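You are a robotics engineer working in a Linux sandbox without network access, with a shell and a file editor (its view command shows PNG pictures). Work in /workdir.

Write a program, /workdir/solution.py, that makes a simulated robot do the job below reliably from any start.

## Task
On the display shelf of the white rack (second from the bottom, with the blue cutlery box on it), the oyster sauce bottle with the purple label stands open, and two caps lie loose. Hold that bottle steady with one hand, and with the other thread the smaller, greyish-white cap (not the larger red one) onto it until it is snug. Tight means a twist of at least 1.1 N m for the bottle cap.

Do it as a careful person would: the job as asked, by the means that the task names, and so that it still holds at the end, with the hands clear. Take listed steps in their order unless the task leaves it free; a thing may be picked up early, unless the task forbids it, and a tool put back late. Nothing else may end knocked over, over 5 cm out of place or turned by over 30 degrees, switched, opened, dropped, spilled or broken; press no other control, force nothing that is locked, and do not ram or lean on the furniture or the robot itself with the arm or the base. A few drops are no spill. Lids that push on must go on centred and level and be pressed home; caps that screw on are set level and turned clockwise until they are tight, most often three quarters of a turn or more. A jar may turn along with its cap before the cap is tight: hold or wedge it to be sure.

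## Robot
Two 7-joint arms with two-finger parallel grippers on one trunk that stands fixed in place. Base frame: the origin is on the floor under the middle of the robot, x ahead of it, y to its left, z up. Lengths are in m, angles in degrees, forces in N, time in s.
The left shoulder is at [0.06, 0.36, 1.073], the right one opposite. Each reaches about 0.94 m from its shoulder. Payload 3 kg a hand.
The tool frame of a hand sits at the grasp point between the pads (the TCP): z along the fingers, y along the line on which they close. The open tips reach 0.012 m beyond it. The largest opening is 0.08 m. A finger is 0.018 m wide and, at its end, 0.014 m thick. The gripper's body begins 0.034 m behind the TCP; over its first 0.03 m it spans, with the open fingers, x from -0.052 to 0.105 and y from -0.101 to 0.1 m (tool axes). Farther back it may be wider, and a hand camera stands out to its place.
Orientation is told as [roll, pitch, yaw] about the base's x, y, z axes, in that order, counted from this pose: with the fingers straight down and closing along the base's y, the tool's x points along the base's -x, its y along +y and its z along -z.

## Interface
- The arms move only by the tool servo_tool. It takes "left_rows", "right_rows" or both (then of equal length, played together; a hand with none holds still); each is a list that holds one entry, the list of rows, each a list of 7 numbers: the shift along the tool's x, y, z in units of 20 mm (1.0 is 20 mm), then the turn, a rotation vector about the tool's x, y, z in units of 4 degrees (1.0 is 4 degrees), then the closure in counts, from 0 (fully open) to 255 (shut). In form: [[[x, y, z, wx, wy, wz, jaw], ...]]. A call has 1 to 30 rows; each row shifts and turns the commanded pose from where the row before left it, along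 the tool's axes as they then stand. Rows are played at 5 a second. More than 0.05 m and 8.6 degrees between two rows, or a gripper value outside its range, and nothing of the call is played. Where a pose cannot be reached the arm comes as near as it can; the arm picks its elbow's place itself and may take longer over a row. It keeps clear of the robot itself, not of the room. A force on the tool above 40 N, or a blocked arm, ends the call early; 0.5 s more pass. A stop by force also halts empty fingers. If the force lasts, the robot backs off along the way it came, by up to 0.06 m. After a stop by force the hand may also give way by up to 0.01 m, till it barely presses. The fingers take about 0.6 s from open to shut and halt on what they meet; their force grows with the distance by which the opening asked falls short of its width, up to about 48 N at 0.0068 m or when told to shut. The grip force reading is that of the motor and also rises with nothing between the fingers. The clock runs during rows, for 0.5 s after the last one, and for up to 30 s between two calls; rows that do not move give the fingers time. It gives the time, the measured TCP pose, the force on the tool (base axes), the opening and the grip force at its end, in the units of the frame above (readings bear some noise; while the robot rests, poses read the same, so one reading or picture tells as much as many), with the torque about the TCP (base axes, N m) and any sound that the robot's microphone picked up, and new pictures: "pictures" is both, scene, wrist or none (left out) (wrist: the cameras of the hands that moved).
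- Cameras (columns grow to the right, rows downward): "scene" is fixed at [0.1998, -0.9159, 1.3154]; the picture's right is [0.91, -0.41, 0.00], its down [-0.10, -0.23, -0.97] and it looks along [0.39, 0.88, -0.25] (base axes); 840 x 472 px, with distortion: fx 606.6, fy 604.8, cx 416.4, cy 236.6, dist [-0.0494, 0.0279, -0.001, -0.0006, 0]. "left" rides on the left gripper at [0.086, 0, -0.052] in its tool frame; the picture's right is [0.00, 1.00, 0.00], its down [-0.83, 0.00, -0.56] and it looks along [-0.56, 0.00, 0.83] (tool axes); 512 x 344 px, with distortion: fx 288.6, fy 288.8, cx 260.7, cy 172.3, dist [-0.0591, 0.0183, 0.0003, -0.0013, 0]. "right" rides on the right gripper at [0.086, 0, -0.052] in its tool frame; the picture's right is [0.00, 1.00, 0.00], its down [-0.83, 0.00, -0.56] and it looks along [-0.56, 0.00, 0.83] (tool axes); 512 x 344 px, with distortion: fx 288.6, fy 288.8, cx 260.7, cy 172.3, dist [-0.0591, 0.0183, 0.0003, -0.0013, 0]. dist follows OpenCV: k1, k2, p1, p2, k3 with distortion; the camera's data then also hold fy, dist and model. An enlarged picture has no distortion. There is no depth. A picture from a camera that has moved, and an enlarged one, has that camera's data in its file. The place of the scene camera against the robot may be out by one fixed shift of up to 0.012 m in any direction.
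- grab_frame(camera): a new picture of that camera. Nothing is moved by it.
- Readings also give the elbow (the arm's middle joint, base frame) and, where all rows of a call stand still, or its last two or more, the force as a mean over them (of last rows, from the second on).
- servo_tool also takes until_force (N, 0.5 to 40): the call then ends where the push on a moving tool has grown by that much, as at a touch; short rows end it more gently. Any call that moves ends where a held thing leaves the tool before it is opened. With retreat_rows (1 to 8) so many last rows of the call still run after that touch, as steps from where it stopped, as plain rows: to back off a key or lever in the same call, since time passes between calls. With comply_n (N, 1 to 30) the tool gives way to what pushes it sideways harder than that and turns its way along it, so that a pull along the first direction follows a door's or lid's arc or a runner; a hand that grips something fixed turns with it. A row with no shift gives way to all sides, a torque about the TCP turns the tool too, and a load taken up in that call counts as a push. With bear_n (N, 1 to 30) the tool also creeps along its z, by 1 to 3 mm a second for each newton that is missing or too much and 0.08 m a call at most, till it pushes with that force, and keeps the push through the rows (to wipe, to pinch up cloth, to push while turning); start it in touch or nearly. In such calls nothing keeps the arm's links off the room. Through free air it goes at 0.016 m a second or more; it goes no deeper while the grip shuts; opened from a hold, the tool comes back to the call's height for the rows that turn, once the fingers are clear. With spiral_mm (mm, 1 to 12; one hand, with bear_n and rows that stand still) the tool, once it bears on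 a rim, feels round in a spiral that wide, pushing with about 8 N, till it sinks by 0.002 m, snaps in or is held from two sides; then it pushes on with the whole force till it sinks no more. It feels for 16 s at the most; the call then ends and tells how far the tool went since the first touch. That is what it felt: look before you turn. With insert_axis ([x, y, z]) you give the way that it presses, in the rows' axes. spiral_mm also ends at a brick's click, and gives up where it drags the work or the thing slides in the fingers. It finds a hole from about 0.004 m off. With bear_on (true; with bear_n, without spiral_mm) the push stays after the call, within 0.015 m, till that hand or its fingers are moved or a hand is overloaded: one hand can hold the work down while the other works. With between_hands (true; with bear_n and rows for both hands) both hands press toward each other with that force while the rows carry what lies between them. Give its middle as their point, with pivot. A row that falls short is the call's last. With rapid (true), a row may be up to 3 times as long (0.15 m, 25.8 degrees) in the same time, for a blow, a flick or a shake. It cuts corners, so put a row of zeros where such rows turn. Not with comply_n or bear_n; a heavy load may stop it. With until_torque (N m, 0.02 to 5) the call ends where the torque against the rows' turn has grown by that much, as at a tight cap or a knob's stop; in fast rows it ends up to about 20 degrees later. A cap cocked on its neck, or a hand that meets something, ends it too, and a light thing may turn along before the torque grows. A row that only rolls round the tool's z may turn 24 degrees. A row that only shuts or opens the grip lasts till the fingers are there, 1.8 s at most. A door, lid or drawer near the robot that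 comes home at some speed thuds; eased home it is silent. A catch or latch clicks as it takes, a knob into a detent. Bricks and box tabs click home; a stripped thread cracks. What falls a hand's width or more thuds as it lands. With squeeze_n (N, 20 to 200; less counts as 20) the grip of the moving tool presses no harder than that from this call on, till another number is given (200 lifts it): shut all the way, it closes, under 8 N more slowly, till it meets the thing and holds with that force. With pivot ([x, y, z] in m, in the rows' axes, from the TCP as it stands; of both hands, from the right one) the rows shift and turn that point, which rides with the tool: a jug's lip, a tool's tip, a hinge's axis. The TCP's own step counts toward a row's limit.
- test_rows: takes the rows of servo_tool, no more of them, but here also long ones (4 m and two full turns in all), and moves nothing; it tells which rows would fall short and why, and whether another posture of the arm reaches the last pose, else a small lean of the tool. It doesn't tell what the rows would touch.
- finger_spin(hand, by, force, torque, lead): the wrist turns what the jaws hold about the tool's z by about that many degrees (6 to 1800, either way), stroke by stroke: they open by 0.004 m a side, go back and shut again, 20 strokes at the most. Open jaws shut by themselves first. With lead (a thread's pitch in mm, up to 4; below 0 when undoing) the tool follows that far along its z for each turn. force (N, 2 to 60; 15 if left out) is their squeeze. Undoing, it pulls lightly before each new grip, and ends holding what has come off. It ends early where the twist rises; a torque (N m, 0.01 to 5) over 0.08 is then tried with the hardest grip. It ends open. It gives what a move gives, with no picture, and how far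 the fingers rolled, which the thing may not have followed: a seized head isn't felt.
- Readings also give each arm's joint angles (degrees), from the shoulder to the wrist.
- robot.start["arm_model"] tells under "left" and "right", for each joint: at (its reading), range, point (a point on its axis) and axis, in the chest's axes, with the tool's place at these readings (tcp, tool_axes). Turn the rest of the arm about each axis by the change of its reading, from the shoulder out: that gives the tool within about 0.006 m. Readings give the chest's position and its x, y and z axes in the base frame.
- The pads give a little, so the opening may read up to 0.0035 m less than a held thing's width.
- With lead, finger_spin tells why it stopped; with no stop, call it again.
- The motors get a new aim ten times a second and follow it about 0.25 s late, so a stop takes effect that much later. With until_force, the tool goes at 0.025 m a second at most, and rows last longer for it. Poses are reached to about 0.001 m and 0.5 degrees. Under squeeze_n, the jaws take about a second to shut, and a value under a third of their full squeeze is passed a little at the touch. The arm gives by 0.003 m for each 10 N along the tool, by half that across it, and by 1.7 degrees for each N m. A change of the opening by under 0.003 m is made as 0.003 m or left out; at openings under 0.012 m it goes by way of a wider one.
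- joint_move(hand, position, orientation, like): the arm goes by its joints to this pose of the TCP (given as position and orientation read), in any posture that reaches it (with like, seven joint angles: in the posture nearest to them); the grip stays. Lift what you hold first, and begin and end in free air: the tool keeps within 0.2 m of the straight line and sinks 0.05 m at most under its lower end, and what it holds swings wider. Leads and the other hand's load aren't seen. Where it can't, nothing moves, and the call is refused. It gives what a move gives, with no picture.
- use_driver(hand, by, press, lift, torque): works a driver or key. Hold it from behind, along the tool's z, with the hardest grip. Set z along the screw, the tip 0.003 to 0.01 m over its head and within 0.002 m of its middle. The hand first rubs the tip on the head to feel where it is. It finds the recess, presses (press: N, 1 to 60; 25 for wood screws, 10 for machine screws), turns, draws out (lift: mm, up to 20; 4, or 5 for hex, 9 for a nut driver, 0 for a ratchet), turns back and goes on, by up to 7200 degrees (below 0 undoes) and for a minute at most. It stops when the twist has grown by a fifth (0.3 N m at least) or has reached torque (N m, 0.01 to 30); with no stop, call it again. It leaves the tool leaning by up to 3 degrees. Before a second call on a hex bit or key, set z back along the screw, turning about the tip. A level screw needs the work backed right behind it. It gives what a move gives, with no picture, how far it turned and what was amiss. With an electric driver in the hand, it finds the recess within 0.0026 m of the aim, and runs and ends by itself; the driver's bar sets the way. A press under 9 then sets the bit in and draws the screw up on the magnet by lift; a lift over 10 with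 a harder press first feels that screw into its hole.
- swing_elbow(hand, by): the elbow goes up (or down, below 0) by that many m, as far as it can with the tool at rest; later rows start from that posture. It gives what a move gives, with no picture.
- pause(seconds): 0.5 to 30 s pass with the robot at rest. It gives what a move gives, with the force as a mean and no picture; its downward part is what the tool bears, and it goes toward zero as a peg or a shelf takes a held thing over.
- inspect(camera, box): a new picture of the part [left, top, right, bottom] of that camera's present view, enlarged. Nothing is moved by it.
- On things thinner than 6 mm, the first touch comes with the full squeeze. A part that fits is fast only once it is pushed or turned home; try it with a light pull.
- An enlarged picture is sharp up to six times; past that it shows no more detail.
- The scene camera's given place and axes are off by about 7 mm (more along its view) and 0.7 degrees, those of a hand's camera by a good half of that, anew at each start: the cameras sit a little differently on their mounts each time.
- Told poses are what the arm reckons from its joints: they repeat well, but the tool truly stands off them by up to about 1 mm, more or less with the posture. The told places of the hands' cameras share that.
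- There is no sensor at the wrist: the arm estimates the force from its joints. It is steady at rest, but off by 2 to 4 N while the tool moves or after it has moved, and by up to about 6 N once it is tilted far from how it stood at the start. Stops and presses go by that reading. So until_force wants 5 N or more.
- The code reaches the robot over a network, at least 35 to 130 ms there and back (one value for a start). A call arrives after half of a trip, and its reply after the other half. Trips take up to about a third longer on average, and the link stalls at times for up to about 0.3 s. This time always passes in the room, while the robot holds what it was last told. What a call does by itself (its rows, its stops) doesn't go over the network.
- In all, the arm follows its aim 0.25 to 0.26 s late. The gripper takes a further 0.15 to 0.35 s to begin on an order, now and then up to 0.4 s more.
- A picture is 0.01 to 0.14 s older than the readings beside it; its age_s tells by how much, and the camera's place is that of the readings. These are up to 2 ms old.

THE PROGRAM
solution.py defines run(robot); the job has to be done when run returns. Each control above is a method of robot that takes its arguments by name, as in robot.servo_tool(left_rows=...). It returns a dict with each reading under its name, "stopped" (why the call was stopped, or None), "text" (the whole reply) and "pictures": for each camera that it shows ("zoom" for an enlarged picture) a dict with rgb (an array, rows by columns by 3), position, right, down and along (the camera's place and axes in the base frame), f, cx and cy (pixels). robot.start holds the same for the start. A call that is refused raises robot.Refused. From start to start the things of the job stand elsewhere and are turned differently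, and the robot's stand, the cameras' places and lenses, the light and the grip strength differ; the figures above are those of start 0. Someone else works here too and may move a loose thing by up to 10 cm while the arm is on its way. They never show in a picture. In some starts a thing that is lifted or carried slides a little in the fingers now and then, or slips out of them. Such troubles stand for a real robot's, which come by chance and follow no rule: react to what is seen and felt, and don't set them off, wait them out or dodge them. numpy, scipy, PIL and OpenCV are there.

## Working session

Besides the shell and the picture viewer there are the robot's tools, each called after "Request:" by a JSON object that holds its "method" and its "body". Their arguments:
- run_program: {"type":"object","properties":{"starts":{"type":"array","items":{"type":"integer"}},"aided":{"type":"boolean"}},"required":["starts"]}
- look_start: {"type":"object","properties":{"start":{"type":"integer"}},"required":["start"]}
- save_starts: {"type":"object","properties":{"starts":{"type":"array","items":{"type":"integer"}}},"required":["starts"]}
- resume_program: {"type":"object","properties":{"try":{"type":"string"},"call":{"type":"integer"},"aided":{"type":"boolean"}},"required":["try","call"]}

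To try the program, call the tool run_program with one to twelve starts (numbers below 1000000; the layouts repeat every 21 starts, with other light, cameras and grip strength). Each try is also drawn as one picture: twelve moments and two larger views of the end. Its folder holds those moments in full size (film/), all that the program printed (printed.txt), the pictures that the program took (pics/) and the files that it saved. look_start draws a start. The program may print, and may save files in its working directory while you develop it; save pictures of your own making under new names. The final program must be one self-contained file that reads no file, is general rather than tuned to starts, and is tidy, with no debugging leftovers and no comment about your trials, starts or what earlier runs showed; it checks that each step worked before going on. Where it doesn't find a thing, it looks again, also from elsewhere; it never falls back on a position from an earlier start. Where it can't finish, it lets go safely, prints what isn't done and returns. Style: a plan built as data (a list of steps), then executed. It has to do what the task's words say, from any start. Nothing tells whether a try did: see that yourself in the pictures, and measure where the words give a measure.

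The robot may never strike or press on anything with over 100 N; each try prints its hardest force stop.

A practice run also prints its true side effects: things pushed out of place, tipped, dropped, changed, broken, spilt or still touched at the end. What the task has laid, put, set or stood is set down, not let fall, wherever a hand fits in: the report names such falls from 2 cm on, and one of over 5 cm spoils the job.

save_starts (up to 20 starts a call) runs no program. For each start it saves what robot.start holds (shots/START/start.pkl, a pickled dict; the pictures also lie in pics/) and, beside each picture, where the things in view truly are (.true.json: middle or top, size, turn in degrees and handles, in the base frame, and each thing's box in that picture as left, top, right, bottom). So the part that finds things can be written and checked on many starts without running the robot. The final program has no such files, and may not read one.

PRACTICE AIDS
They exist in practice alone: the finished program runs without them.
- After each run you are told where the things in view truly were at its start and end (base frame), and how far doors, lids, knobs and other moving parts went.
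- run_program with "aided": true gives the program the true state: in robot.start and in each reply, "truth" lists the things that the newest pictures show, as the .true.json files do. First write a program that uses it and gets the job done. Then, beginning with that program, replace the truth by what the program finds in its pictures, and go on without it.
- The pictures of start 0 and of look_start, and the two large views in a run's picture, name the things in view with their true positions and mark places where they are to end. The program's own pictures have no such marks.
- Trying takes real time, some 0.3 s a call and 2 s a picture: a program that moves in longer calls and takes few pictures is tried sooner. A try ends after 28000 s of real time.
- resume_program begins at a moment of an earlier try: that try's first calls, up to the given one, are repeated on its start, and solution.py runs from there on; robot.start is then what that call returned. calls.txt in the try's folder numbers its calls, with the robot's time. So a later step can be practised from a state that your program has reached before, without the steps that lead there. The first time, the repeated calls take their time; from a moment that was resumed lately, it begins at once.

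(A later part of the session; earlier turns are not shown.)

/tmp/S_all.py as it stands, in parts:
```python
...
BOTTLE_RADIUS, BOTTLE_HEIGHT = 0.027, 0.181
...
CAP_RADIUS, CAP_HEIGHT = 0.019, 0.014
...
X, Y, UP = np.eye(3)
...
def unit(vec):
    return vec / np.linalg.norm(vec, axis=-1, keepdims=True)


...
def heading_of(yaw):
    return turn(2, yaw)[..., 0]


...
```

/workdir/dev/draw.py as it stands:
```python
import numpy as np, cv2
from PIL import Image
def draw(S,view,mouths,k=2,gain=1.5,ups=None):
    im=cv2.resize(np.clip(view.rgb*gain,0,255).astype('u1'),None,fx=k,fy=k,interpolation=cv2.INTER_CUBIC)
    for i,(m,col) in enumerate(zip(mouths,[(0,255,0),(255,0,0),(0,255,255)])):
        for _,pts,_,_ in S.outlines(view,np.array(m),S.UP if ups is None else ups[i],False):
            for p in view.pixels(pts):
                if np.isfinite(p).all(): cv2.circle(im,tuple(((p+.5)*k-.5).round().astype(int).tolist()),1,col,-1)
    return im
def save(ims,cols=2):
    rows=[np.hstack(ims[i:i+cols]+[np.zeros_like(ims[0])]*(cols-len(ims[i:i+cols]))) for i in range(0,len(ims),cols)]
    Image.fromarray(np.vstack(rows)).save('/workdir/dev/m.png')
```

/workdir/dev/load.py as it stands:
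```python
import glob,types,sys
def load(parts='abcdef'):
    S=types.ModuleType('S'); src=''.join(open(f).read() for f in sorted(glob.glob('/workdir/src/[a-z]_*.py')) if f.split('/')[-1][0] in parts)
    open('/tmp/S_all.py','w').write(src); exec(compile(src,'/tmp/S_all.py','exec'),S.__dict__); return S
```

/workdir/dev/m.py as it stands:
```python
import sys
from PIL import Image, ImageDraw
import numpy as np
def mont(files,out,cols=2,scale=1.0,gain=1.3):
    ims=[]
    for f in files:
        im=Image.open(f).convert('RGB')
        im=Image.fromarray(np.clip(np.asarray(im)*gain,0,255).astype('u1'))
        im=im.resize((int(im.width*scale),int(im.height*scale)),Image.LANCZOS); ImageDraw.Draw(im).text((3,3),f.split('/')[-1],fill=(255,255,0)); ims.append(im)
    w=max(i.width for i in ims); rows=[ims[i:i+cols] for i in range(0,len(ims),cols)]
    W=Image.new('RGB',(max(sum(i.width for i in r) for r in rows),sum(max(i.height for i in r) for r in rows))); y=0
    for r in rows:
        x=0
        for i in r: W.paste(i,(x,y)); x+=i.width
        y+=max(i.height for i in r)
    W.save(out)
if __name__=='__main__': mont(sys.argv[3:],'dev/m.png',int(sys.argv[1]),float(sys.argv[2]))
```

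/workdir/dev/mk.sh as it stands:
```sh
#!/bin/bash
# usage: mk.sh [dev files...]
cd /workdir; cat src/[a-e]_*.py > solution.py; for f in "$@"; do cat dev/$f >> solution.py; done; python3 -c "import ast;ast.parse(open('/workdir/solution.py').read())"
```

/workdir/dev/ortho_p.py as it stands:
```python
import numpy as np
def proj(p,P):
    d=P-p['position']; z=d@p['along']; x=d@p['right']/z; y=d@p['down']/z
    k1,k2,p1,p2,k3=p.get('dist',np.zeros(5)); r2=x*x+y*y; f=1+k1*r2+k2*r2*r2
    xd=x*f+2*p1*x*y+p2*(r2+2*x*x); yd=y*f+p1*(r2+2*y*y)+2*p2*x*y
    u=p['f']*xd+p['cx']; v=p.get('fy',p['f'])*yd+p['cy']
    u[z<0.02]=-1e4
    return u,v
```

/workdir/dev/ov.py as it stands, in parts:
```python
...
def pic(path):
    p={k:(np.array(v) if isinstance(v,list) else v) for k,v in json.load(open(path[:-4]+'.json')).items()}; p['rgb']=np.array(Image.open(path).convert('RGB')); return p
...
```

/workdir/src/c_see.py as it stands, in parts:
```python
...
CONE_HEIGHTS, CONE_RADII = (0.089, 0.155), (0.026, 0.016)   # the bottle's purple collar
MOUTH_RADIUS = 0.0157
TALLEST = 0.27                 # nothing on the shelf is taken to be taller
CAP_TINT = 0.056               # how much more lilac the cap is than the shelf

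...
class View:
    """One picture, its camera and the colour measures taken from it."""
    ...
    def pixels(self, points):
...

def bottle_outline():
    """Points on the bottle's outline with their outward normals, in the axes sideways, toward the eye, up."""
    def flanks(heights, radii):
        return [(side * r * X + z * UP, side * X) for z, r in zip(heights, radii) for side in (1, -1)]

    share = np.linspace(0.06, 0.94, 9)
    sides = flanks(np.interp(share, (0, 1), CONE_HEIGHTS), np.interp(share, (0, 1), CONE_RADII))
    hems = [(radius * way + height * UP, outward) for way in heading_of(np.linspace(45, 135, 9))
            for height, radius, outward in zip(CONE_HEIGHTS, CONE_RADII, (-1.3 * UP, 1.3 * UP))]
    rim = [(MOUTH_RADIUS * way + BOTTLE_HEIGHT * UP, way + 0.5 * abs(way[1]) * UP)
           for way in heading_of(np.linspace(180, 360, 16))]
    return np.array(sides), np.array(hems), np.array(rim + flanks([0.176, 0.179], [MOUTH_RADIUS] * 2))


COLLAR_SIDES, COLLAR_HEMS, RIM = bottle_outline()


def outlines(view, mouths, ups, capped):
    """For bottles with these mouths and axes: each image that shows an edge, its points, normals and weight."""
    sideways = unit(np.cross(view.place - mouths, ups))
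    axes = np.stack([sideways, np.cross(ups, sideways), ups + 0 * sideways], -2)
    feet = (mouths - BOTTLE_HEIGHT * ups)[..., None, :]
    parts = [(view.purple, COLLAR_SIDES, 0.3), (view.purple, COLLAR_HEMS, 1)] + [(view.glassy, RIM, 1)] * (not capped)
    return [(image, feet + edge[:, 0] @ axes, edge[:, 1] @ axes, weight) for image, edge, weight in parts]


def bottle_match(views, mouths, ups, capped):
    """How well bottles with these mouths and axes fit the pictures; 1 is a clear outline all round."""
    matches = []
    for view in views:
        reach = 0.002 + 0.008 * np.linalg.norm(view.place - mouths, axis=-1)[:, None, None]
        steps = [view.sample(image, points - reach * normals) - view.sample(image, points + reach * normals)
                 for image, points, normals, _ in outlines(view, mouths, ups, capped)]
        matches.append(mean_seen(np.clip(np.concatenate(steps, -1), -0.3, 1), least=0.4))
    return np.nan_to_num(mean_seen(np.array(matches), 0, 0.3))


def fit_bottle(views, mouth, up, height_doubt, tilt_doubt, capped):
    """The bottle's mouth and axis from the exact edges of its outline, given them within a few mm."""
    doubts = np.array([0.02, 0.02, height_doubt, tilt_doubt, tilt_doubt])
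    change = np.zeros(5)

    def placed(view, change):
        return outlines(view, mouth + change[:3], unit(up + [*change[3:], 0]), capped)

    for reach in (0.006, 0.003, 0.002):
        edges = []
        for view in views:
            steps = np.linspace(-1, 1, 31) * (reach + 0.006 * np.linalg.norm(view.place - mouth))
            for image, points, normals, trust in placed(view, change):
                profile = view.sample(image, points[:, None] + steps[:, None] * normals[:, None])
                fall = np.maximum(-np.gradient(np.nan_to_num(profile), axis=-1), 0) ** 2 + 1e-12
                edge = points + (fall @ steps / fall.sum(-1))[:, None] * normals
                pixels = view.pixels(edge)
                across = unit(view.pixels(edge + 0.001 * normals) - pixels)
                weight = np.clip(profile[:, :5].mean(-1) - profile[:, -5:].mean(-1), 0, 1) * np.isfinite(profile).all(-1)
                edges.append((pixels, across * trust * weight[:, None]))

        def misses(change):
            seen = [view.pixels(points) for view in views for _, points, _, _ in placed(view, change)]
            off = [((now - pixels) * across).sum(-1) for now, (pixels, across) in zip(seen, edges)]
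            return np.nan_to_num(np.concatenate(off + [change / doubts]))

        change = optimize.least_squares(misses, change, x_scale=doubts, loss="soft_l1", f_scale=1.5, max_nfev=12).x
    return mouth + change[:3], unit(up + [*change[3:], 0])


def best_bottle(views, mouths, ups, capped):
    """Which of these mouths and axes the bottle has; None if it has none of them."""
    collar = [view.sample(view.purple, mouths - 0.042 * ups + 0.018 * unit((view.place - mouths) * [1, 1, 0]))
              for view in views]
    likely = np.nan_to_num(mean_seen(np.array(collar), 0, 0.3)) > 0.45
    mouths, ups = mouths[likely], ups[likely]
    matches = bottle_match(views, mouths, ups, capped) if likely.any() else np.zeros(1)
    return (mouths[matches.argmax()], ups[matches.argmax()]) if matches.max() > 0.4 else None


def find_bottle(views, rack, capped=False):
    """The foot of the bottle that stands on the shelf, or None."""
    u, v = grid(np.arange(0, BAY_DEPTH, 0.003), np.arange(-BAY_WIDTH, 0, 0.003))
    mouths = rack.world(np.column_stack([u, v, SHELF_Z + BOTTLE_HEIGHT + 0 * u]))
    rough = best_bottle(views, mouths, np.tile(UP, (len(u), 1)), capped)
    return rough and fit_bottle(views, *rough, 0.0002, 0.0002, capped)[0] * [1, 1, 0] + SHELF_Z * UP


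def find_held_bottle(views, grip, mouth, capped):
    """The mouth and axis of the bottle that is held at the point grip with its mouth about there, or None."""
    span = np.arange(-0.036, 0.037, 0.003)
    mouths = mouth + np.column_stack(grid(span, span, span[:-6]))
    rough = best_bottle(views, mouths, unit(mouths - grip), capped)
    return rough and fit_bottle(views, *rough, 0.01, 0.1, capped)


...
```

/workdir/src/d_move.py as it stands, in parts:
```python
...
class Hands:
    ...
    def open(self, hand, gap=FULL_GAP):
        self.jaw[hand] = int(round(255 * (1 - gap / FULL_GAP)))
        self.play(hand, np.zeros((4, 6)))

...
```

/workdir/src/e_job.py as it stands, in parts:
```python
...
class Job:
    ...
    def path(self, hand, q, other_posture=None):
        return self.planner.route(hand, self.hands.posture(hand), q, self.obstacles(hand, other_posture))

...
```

```bash
cd /workdir; sed 's/ *\([][]\) */\1/g; s/  */ /g' runs/019_start5/log.txt | cut -c1-210 | grep -v "joint\|grab_" | head -190 | awk 'NR<=60 || /twist|==|TROUBLE|find_|until/' | head -150
```

```text
== find the rack
 cpu 1.7
== draw the hands back from the rack
 1 t3 servo r[0.5407 -0.2484 1.1692]gap 0.0800/0.0800 g0 F[2.8 -0.3 -0.8]Tz 0.09/0.03 q7 12 sc 1.40 b ([0.859, -0.056, 0.89], 44.0, 0) c None 
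 cpu 0.0
== find the bottle and the cap
 find_bottle[0.8569 -0.0583 0.8]
 find_cap[0.7697 -0.0748 0.8]
 rack 0.5[0.648 0.2075 0.]foot[0.8569 -0.0583 0.8]cap[0.7697 -0.0748 0.8]
 cpu 11.0
== bring the arms into place
 team right 0.78[0.45 0.1 0.84]carry 0.82 dip 0 legs 7 entry 0.79 cap 0.78 q -90
 cpu 1.8
== reach for the bottle
 36 t61 servo r[0.6326 -0.1738 0.9783]gap 0.0800/0.0800 g0 F[-0.2 -1.1 -2.4]Tz -0.16/0.08 q7 66 sc 1.31 b ([0.859, -0.056, 0.89], 44.0, 0) c ([0.77, -0.07, 0.807], -90.0, 0) 
 find_bottle None
 38 t63 servo r[0.6909 -0.1695 0.9762]gap 0.0800/0.0800 g0 F[0.8 -0.9 -1.6]Tz -0.08/0.09 q7 66 sc 1.18 b ([0.859, -0.056, 0.89], 44.0, 0) c ([0.77, -0.07, 0.807], -90.0, 0) 
 find_bottle[0.8589 -0.0507 0.8]
 40 t64 servo r[0.7507 -0.1636 0.9741]gap 0.0800/0.0800 g0 F[1.6 -0.3 -0.7]Tz 0.23/0.03 q7 67 sc 1.02 b ([0.859, -0.056, 0.89], 44.0, 0) c ([0.77, -0.07, 0.807], -90.0, 0) 
 find_bottle[0.8576 -0.0531 0.8]
 42 t66 servo r[0.8292 -0.1592 0.9686]gap 0.0800/0.0800 g0 F[-0.1 0.8 -1.6]Tz 0.00/-0.05 q7 67 sc 1.08 b ([0.859, -0.056, 0.89], 44.0, 0) c ([0.939, -0.186, 0.831], 150.0, 90) 
 find_bottle[0.8566 -0.0551 0.8]
 44 t67 servo r[0.8442 -0.1088 0.9711]gap 0.0800/0.0800 g0 F[0.2 -1.1 -2.5]Tz -0.08/-0.12 q7 68 sc 0.95 b ([0.859, -0.056, 0.89], 44.0, 0) c ([0.77, -0.07, 0.807], -90.0, 0) 
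 find_bottle[0.8566 -0.0553 0.8]
 46 t69 servo r[0.8552 -0.0583 0.9702]gap 0.0800/0.0800 g0 F[1.1 -1.3 -0.5]Tz 0.01/-0.10 q7 69 sc 0.87 b ([0.859, -0.056, 0.89], 44.0, 0) c ([0.77, -0.07, 0.807], -90.0, 0) 
 foot[0.8566 -0.0553 0.8]
 cpu 0.2
== bring the bottle out
 47 t72 servo r{'squeeze_n': 200}[0.8552 -0.0582 0.9704]gap 0.0317/0.0800 g45 F[1.7 -1. -0.3]Tz 0.04/-0.09 q7 69 sc 0.87 b ([0.857, -0.056, 0.891], 44.0, 1) c ([0.77, -0.07, 0.807], -90.0, 0) 
 48 t73 servo r[0.8559 -0.0574 0.9846]gap 0.0317/0.0800 g45 F[1.2 0. -5.4]Tz -0.05/-0.08 q7 70 sc 0.87 b ([0.858, -0.055, 0.905], 44.0, 1) c ([0.77, -0.07, 0.807], -90.0, 0) 
 49 t80 servo r[0.4905 -0.1651 0.9863]gap 0.0317/0.0800 g45 F[2.3 0.3 -6.3]Tz 0.07/-0.11 q7 64 sc 2.08 b ([0.491, -0.162, 0.907], 84.0, 1) c ([0.77, -0.07, 0.807], -90.0, 0) 
 50 t83 servo r[0.4514 0.097 1.01]gap 0.0317/0.0800 g45 F[2.3 -2.1 -4.4]Tz -0.12/0.06 q7 66 sc 1.63 b ([0.451, 0.1, 0.931], 90.0, 1) c ([0.77, -0.07, 0.807], -90.0, 0) 
 cpu 0.0
== hold the bottle steady
 51 t86 servo l[0.4497 0.1034 0.8999]gap 0.0800/0.0317 g0 F[-1.9 1.7 -1.7]Tz -0.17/-0.06 q7 -165 sc 1.89 b ([0.451, 0.1, 0.931], 90.0, 1) c ([0.77, -0.07, 0.807], -90.0, 0) 
 52 t88 servo l{'squeeze_n': 200}[0.4505 0.1031 0.8998]gap 0.0513/0.0317 g45 F[-1.4 1.7 -1.]Tz -0.05/-0.26 q7 -165 sc 1.89 b ([0.45, 0.1, 0.932], 90.0, 0) c ([0.77, -0.07, 0.807], -90.0, 0) 
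 53 t90 servo r[0.4513 0.0965 1.0103]gap 0.0796/0.0513 g0 F[1.6 -0.5 -0.7]Tz -0.19/-0.14 q7 66 sc 1.64 b ([0.45, 0.1, 0.931], 90.0, 0) c ([0.77, -0.07, 0.807], -90.0, 0) 
 54 t92 servo r[0.5008 0.0107 1.0102]gap 0.0796/0.0513 g0 F[2.3 0.8 -1.6]Tz 0.21/-0.14 q7 68 sc 1.48 b ([0.45, 0.1, 0.931], 90.0, 0) c ([0.77, -0.07, 0.807], -90.0, 0) 
 cpu 0.0
== find the cap
 cpu 0.0
== pick up the cap
 58 t102 servo r[0.7697 -0.0752 0.8494]gap 0.0796/0.0513 g0 F[-0.2 1.1 0.4]Tz -0.03/-0.18 q7 64 sc 0.94 b ([0.449, 0.1, 0.931], 90.0, 0) c ([0.77, -0.07, 0.807], -90.0, 0) 
 find_cap[0.7702 -0.0713 0.8]
 60 t103 servo r[0.7707 -0.071 0.8449]gap 0.0796/0.0513 g0 F[-0.2 0. 1.]Tz -0.10/-0.25 q7 65 sc 1.06 b ([0.45, 0.1, 0.931], 90.0, 0) c ([0.77, -0.07, 0.807], -90.0, 0) 
 61 t104 servo r[0.7697 -0.0707 0.8141]gap 0.0796/0.0513 g0 F[0.1 1.1 0.9]Tz 0.04/-0.27 q7 65 sc 0.69 b ([0.449, 0.1, 0.931], 90.0, 0) c ([0.77, -0.07, 0.807], -90.0, 0) 
 62 t106 servo r[0.7694 -0.0716 0.8141]gap 0.0796/0.0513 g0 F[2.6 0.9 0.]Tz 0.08/-0.35 q7 -19 sc 0.71 b ([0.45, 0.1, 0.931], 90.0, 0) c ([0.77, -0.07, 0.807], -90.0, 0) 
 63 t110 servo r{'squeeze_n': 20}[0.7698 -0.0711 0.8144]gap 0.0377/0.0513 g18 F[2.2 0. -0.4]Tz 0.04/-0.36 q7 -19 sc 0.68 b ([0.45, 0.1, 0.931], 90.0, 0) c ([0.771, -0.071, 0.807], -90.0, 0) 
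 64 t112 servo r[0.7698 -0.0711 0.8143]gap 0.0598/0.0513 g0 F[2.3 0.1 -0.2]Tz 0.06/-0.36 q7 -19 sc 0.70 b ([0.45, 0.1, 0.931], 90.0, 0) c ([0.771, -0.071, 0.807], -90.0, 0) 
 65 t114 servo r[0.77 -0.0706 0.8146]gap 0.0598/0.0513 g0 F[-0.3 0. -0.8]Tz -0.17/-0.36 q7 65 sc 0.73 b ([0.449, 0.1, 0.931], 90.0, 0) c ([0.771, -0.071, 0.807], -90.0, 0) 
 66 t117 servo r{'squeeze_n': 20}[0.77 -0.0705 0.8141]gap 0.0373/0.0513 g17 F[-0.1 0.5 -0.4]Tz -0.05/-0.37 q7 64 sc 0.70 b ([0.45, 0.1, 0.931], 90.0, 0) c ([0.771, -0.071, 0.807], -90.0, 0) 
 67 t122 servo r[0.5185 -0.0775 0.9297]gap 0.0373/0.0513 g17 F[1.7 1.7 -0.5]Tz -0.14/-0.28 q7 73 sc 1.95 b ([0.45, 0.1, 0.931], 90.0, 0) c ([0.519, -0.077, 0.923], -90.0, 0) 
 cpu 0.5
== hold the bottle upright under the cap
 71 t127 servo r[0.45 0.1002 1.083]gap 0.0373/0.0513 g18 F[0.7 -0.8 -1.2]Tz -0.20/-0.24 q7 -35 sc 1.60 b ([0.45, 0.1, 0.931], 90.0, 0) c ([0.45, 0.101, 1.076], 38.0, 0) 
 72 t130 servo r[0.4503 0.0994 1.0833]gap 0.0373/0.0513 g18 F[1. -0.6 -0.4]Tz 0.03/-0.33 q7 93 sc 1.09 b ([0.45, 0.1, 0.931], 90.0, 0) c ([0.451, 0.1, 1.076], -92.0, 0) 
 74 t132 servo r[0.4504 0.0996 1.0828]gap 0.0373/0.0513 g17 F[1.2 0.6 -0.7]Tz 0.06/-0.33 q7 2 sc 1.45 b ([0.45, 0.1, 0.931], 90.0, 0) c ([0.451, 0.1, 1.076], 0.0, 0) 
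 76 t134 servo r[0.4498 0.0992 1.0825]gap 0.0373/0.0513 g17 F[0.9 0.2 -1.1]Tz -0.05/-0.29 q7 -90 sc 1.70 b ([0.45, 0.1, 0.931], 90.0, 0) c ([0.45, 0.1, 1.076], 94.0, 0) 
 78 t136 servo r[0.4497 0.0996 1.0827]gap 0.0373/0.0513 g17 F[1.9 0. 0.1]Tz 0.07/-0.28 q7 -182 sc 1.63 b ([0.45, 0.1, 0.931], 90.0, 0) c ([0.45, 0.1, 1.076], -171.0, 0) 
 find_held_bottle (array([0.4494, 0.0997, 1.022]), array([0.4, -0.4]))
== set the cap on the bottle
 81 t141 servo r{'until_force': 6}[0.4498 0.0991 1.0244]gap 0.0373/0.0513 g18 F[1.7 0.5 -0.7]Tz -0.14/-0.29 q7 -180 sc 1.89 b ([0.449, 0.1, 0.929], 90.0, 1) c ([0.45, 0.099, 1.017], -171.0, 1) stopped in row 12
== run the cap down its thread
 82 t145 servo r{'bear_n': 5, 'until_torque': 0.35}[0.4495 0.0994 1.0223]gap 0.0373/0.0513 g17 F[1.5 0.8 -1.9]Tz -0.35/-0.04 q7 -96 sc 2.01 b ([0.449, 0.101, 0.928], 90.0, 1) c ([0.449, 0.1, 1.015], 102.0, 1) s
== tighten the cap
 twist 0.55
 twist 0.71
 twist 0.86
 twist 0.64
 twist 0.84
 twist 0.97
 twist 1.13
 twist 0.99
 twist 1.16
 twist 1.26
 twist 1.15
 twist 1.14
 twist 1.02
 twist 0.86
 twist 0.93
 twist 1.19
 twist 0.96
 twist 0.96
 twist 0.94
 twist 0.76
 twist 0.66
 twist 1.08
 twist 1.27
 twist 0.97
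 twist 0.92
 twist 0.77
 twist 0.85
 twist 0.85
 twist 1.17
 twist 1.10
 twist 1.03
 twist 1.01
 twist 1.01
 twist 0.82
 twist 0.95
 twist 1.27
 twist 1.22
 twist 1.01
 twist 0.86
 twist 0.77
 twist 0.96
 twist 1.17
 twist 1.32
 twist 1.08
 twist 1.06
 twist 0.77
 twist 0.66
 twist 0.88
 twist 1.21
 twist 1.05
 twist 0.99
 twist 0.84
```

```bash
cd /workdir; cat > dev/tw.py <<'E'
import re,sys
for f in sys.argv[1:]:
    L=open(f+'/log.txt').read().split('\n'); on=False; out=[]; rel0=None; last=None; g=0
    for l in L:
        if l.startswith('=='): step=l
        m=re.search(r'b \(\[(.*?)\], (\S+), (\S+)\) c \(\[(.*?)\], (\S+), (\S+)\)',l)
        if m and ('set the cap' in step or 'run the' in step or 'tighten' in step):
            rel=float(m[2])-float(m[5])
            if 'set the cap' in step: rel0=rel; turned=0; prev=rel; by=float(m[2]); continue
            d=(rel-prev+60)%360-60; turned+=d; prev=rel; last=(turned,(by-float(m[2])+180)%360-180,m[3])
            if 'run the' in step and 'until_torque' in l: out.append('\n  down %.0f'%turned)
            if 'squeeze_n' in l: out.append('\n  grip %s %.0f:'%(re.search(r' g(\d+)',l)[1],turned))
        if l.startswith('   twist') and last: out.append('%s@%.0f'%(l.split()[1],last[0]))
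    print(f,' '.join(out),'\n  bottle slid %.0f tilt %s'%last[1:] if last else '')
E
python3 dev/tw.py runs/019_start5; ls runs/019_start5/pics/*.png | sed -n '20,32p'; f=$(ls runs/019_start5/pics/*_right.png | tail -4); python3 dev/m.py 4 0.8 $(ls runs/019_start5/pics/*_right.png | sed -n '13,20p')
```

```text
runs/019_start5 
  down 87 
  grip 46 88: 0.55@89 0.71@93 0.86@95 0.64@96 0.84@98 0.97@100 1.13@101 0.99@101 1.16@103 1.26@107 1.15@109 1.14@109 1.02@109 
  grip 45 108: 0.86@108 0.93@108 1.19@109 0.96@109 0.96@109 0.94@108 0.76@108 0.66@109 1.08@109 1.27@109 0.97@109 0.92@108 0.77@108 
  grip 45 108: 0.85@108 0.85@108 1.17@109 1.10@109 1.03@109 1.01@108 1.01@108 0.82@109 0.95@109 1.27@109 1.22@109 1.01@109 0.86@108 
  grip 45 108: 0.77@108 0.96@108 1.17@109 1.32@109 1.08@109 1.06@108 0.77@108 0.66@109 0.88@108 1.21@109 1.05@109 0.99@109 0.84@108 
  bottle slid 9 tilt 1
runs/019_start5/pics/093_right.png
runs/019_start5/pics/095_right.png
runs/019_start5/pics/097_right.png
runs/019_start5/pics/099_right.png
runs/019_start5/pics/185_right.png
runs/019_start5/pics/187_right.png
runs/019_start5/pics/189_right.png
runs/019_start5/pics/191_right.png
runs/019_start5/pics/196_right.png
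runs/019_start5/pics/198_right.png
runs/019_start5/pics/200_right.png
runs/019_start5/pics/202_right.png
runs/019_start5/pics/206_right.png
```

View /workdir/dev/m.png

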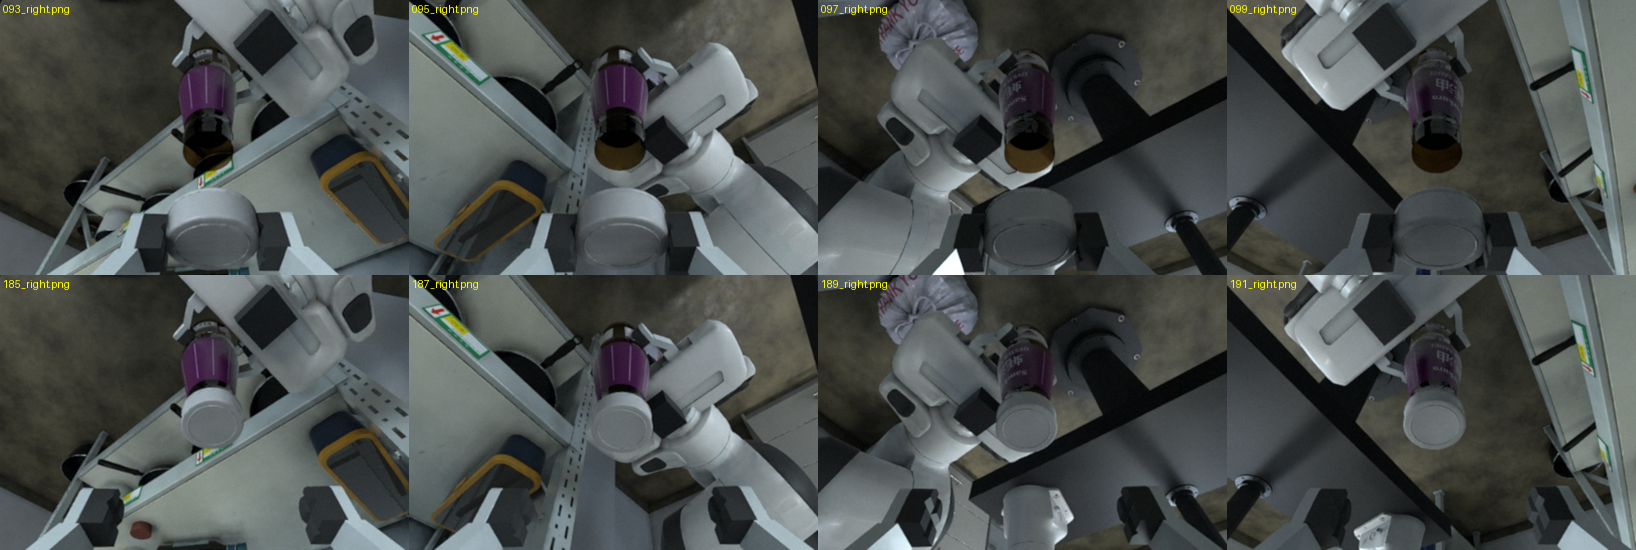

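```bash
cd /workdir; python3 - <<'E'
s=open('src/c_see.py').read()
a=s.index("def bottle_outline():"); b=s.index("def bottle_match(")
s=s[:a]+'''def flanks(heights, radii):
    """Points on a round thing's sides with their outward normals, in the axes sideways, toward the eye, up."""
    return [(side * r * X + z * UP, side * X) for z, r in zip(heights, radii) for side in (1, -1)]


def near_arc(height, radius, outward):
    return [(radius * way + height * UP, 1.3 * outward) for way in heading_of(np.linspace(45, 135, 9))]


def far_arc(height, radius):
    return [(radius * way + height * UP, way + 0.5 * abs(way[1]) * UP) for way in heading_of(np.linspace(180, 360, 16))]


COLLAR_SIDES = np.array(flanks(*[np.interp(np.linspace(0.06, 0.94, 9), (0, 1), ends) for ends in (CONE_HEIGHTS, CONE_RADII)]))
COLLAR_HEMS = np.array(near_arc(CONE_HEIGHTS[0], CONE_RADII[0], -UP) + near_arc(CONE_HEIGHTS[1], CONE_RADII[1], UP))
RIM = np.array(far_arc(BOTTLE_HEIGHT, MOUTH_RADIUS) + flanks([0.176, 0.179], [MOUTH_RADIUS] * 2))
CAP_EDGE = np.array(far_arc(CAP_TOP, CAP_RADIUS - 0.001) + flanks([0.174, 0.18], [CAP_RADIUS] * 2)
                    + near_arc(CAP_TOP - CAP_HEIGHT, CAP_RADIUS, -UP))


def outlines(view, mouths, ups, capped):
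    """For bottles with these mouths and axes: each image that shows an edge, its points, normals and weight."""
    sideways = unit(np.cross(view.place - mouths, ups))
    axes = np.stack([sideways, np.cross(ups, sideways), ups + 0 * sideways], -2)
    feet = (mouths - BOTTLE_HEIGHT * ups)[..., None, :]
    parts = [(view.purple, COLLAR_SIDES, 0.3), (view.purple, COLLAR_HEMS, 1),
             (-view.glassy, CAP_EDGE, 1) if capped else (view.glassy, RIM, 1)]
    return [(image, feet + edge[:, 0] @ axes, edge[:, 1] @ axes, weight) for image, edge, weight in parts]


'''+s[b:]
s=s.replace("MOUTH_RADIUS = 0.0157\n","MOUTH_RADIUS = 0.0157\nCAP_TOP = 0.184                # height of the capped bottle\n")
s=s.replace("def best_bottle(views, mouths, ups, capped):\n    \"\"\"Which of these mouths and axes the bottle has; None if it has none of them.\"\"\"","def best_bottle(views, mouths, ups, capped, least):\n    \"\"\"Which of these mouths and axes the bottle has; None if none matches that well.\"\"\"")
s=s.replace("0, 0.3)) > 0.45\n","0, 0.3)) > least\n").replace("if matches.max() > 0.4 else None","if matches.max() > least else None")
s=s.replace("np.tile(UP, (len(u), 1)), capped)","np.tile(UP, (len(u), 1)), capped, 0.35)").replace("unit(mouths - grip), capped)","unit(mouths - grip), capped, 0.2)")
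open('src/c_see.py','w').write(s)
E
cd dev; cat > rp.py <<'E'
import glob,pickle,re,os,numpy as np
from load import load
from ov import pic
from draw import *
np.set_printoptions(suppress=True,linewidth=200,precision=1)
def looks(S,run):
    """[(step, call no, hand, file, bottle truth, cap truth)]"""
    run=glob.glob('/workdir/runs/'+run)[0]
    d=pickle.load(open(sorted(glob.glob(run+'/survey*.pkl'))[0],'rb')) if glob.glob(run+'/survey*.pkl') else None
    files=[f for f in sorted(glob.glob(run+'/pics/*.png')) if not os.path.basename(f).startswith('000')]
    out=[]; k=0; step=''; n=0
    for l in open(run+'/log.txt'):
        if l.startswith('=='): step=l[3:].strip(); n+=1
        if ' grab_ ' in l:
            b=re.search(r' b (\(.*?\)|None) c (\(.*?\)|None)',l)
            out.append(dict(step=step,n=n,call=int(l.split()[0]),hand=files[k].split('_')[-1][:-4],file=files[k],b=eval(b[1]),c=eval(b[2]))); k+=1
    return d,out
def view(S,d,x): return S.View(pic(x['file']),d['shifts'][x['hand']])
E
cat > t11.py <<'E'
from rp import *
import time
S=load('abc'); d,L=looks(S,'019_start5'); ims=[]
for step,capped in (('hold the bottle upright under the cap',False),('take the bottle back',True)):
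    xs=[x for x in L if x['step']==step][:4]; V=[view(S,d,x) for x in xs]; t=time.time()
    c=np.array(xs[-1]['b'][0]); r=S.find_held_bottle(V,c-.03*S.UP,c+.09*S.UP,capped)
    print((r[0]-c)*1000,np.degrees(r[1][:2]),S.bottle_match(V,r[0][None],r[1][None],capped),time.time()-t)
    for v in V:
        im=cv2.resize(np.clip(v.rgb*1.6,0,255).astype('u1'),None,fx=3,fy=3,interpolation=cv2.INTER_CUBIC)
        for _,pts,_,_ in S.outlines(v,r[0],r[1],capped):
            for p in v.pixels(pts): cv2.circle(im,tuple(((p+.5)*3-.5).round().astype(int).tolist()),1,(0,255,0),-1)
        ims.append(im[180:700,600:970])
save(ims,4)
E
python3 t11.py
```

```text
[-0.6 -0.3 90.9] [ 0.4 -0.3] [0.5] 0.5164883136749268
[ 0.4  0.3 90.9] [ 1.  -0.7] [0.4] 0.5906863212585449
```

View /workdir/dev/m.png

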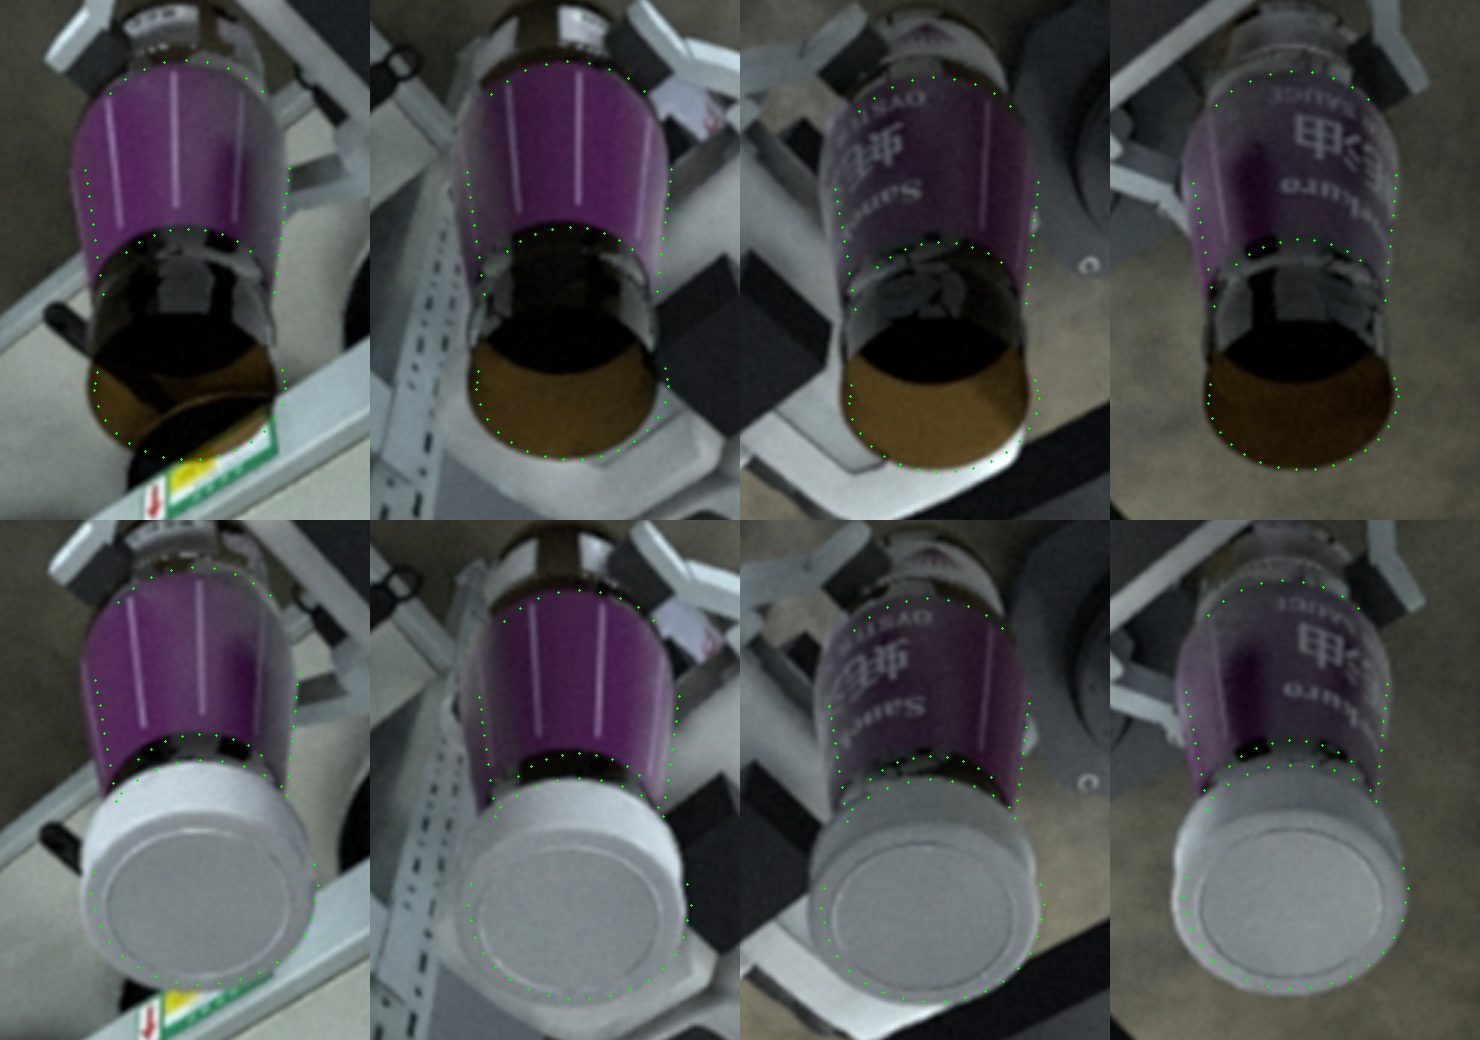

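```bash
cd /workdir; python3 - <<'E'
s=open('src/c_see.py').read()
a=s.index("def fit_bottle("); b=s.index("    def placed(view, change):")
s=s[:a]+'''def fit_bottle(views, mouth, up, doubts, capped):
    """The bottle's mouth and axis from the exact edges of its outline, given them within a few mm.

    The doubts tell how far off may be: its place, its height, its tilt and the pictures' columns.
    """
    doubts = np.repeat(doubts, [2, 1, 2, 1])
    change = np.zeros(6)

'''+s[b:]
s=s.replace("unit(up + [*change[3:], 0])","unit(up + [*change[3:5], 0])")
s=s.replace("for reach in (0.006, 0.003, 0.002):","for reach in (0.006, 0.004, 0.003):")
s=s.replace("seen = [view.pixels(points) for view","seen = [view.pixels(points) + [change[5], 0] for view")
s=s.replace("*rough, 0.0002, 0.0002, capped)","*rough, (0.02, 0.0002, 0.0002, 0.01), capped)").replace("*rough, 0.01, 0.1, capped)","*rough, (0.02, 0.01, 0.1, 5.0), capped)")
open('src/c_see.py','w').write(s)
E
cd dev; python3 t11.py; ./mk.sh trace.py
```

```text
[ 0.  -0.4 90.9] [ 1.3 -0.2] [0.6] 0.5177836418151855
[ 0.4  0.4 91. ] [ 1.4 -0.5] [0.4] 0.6080987453460693
```

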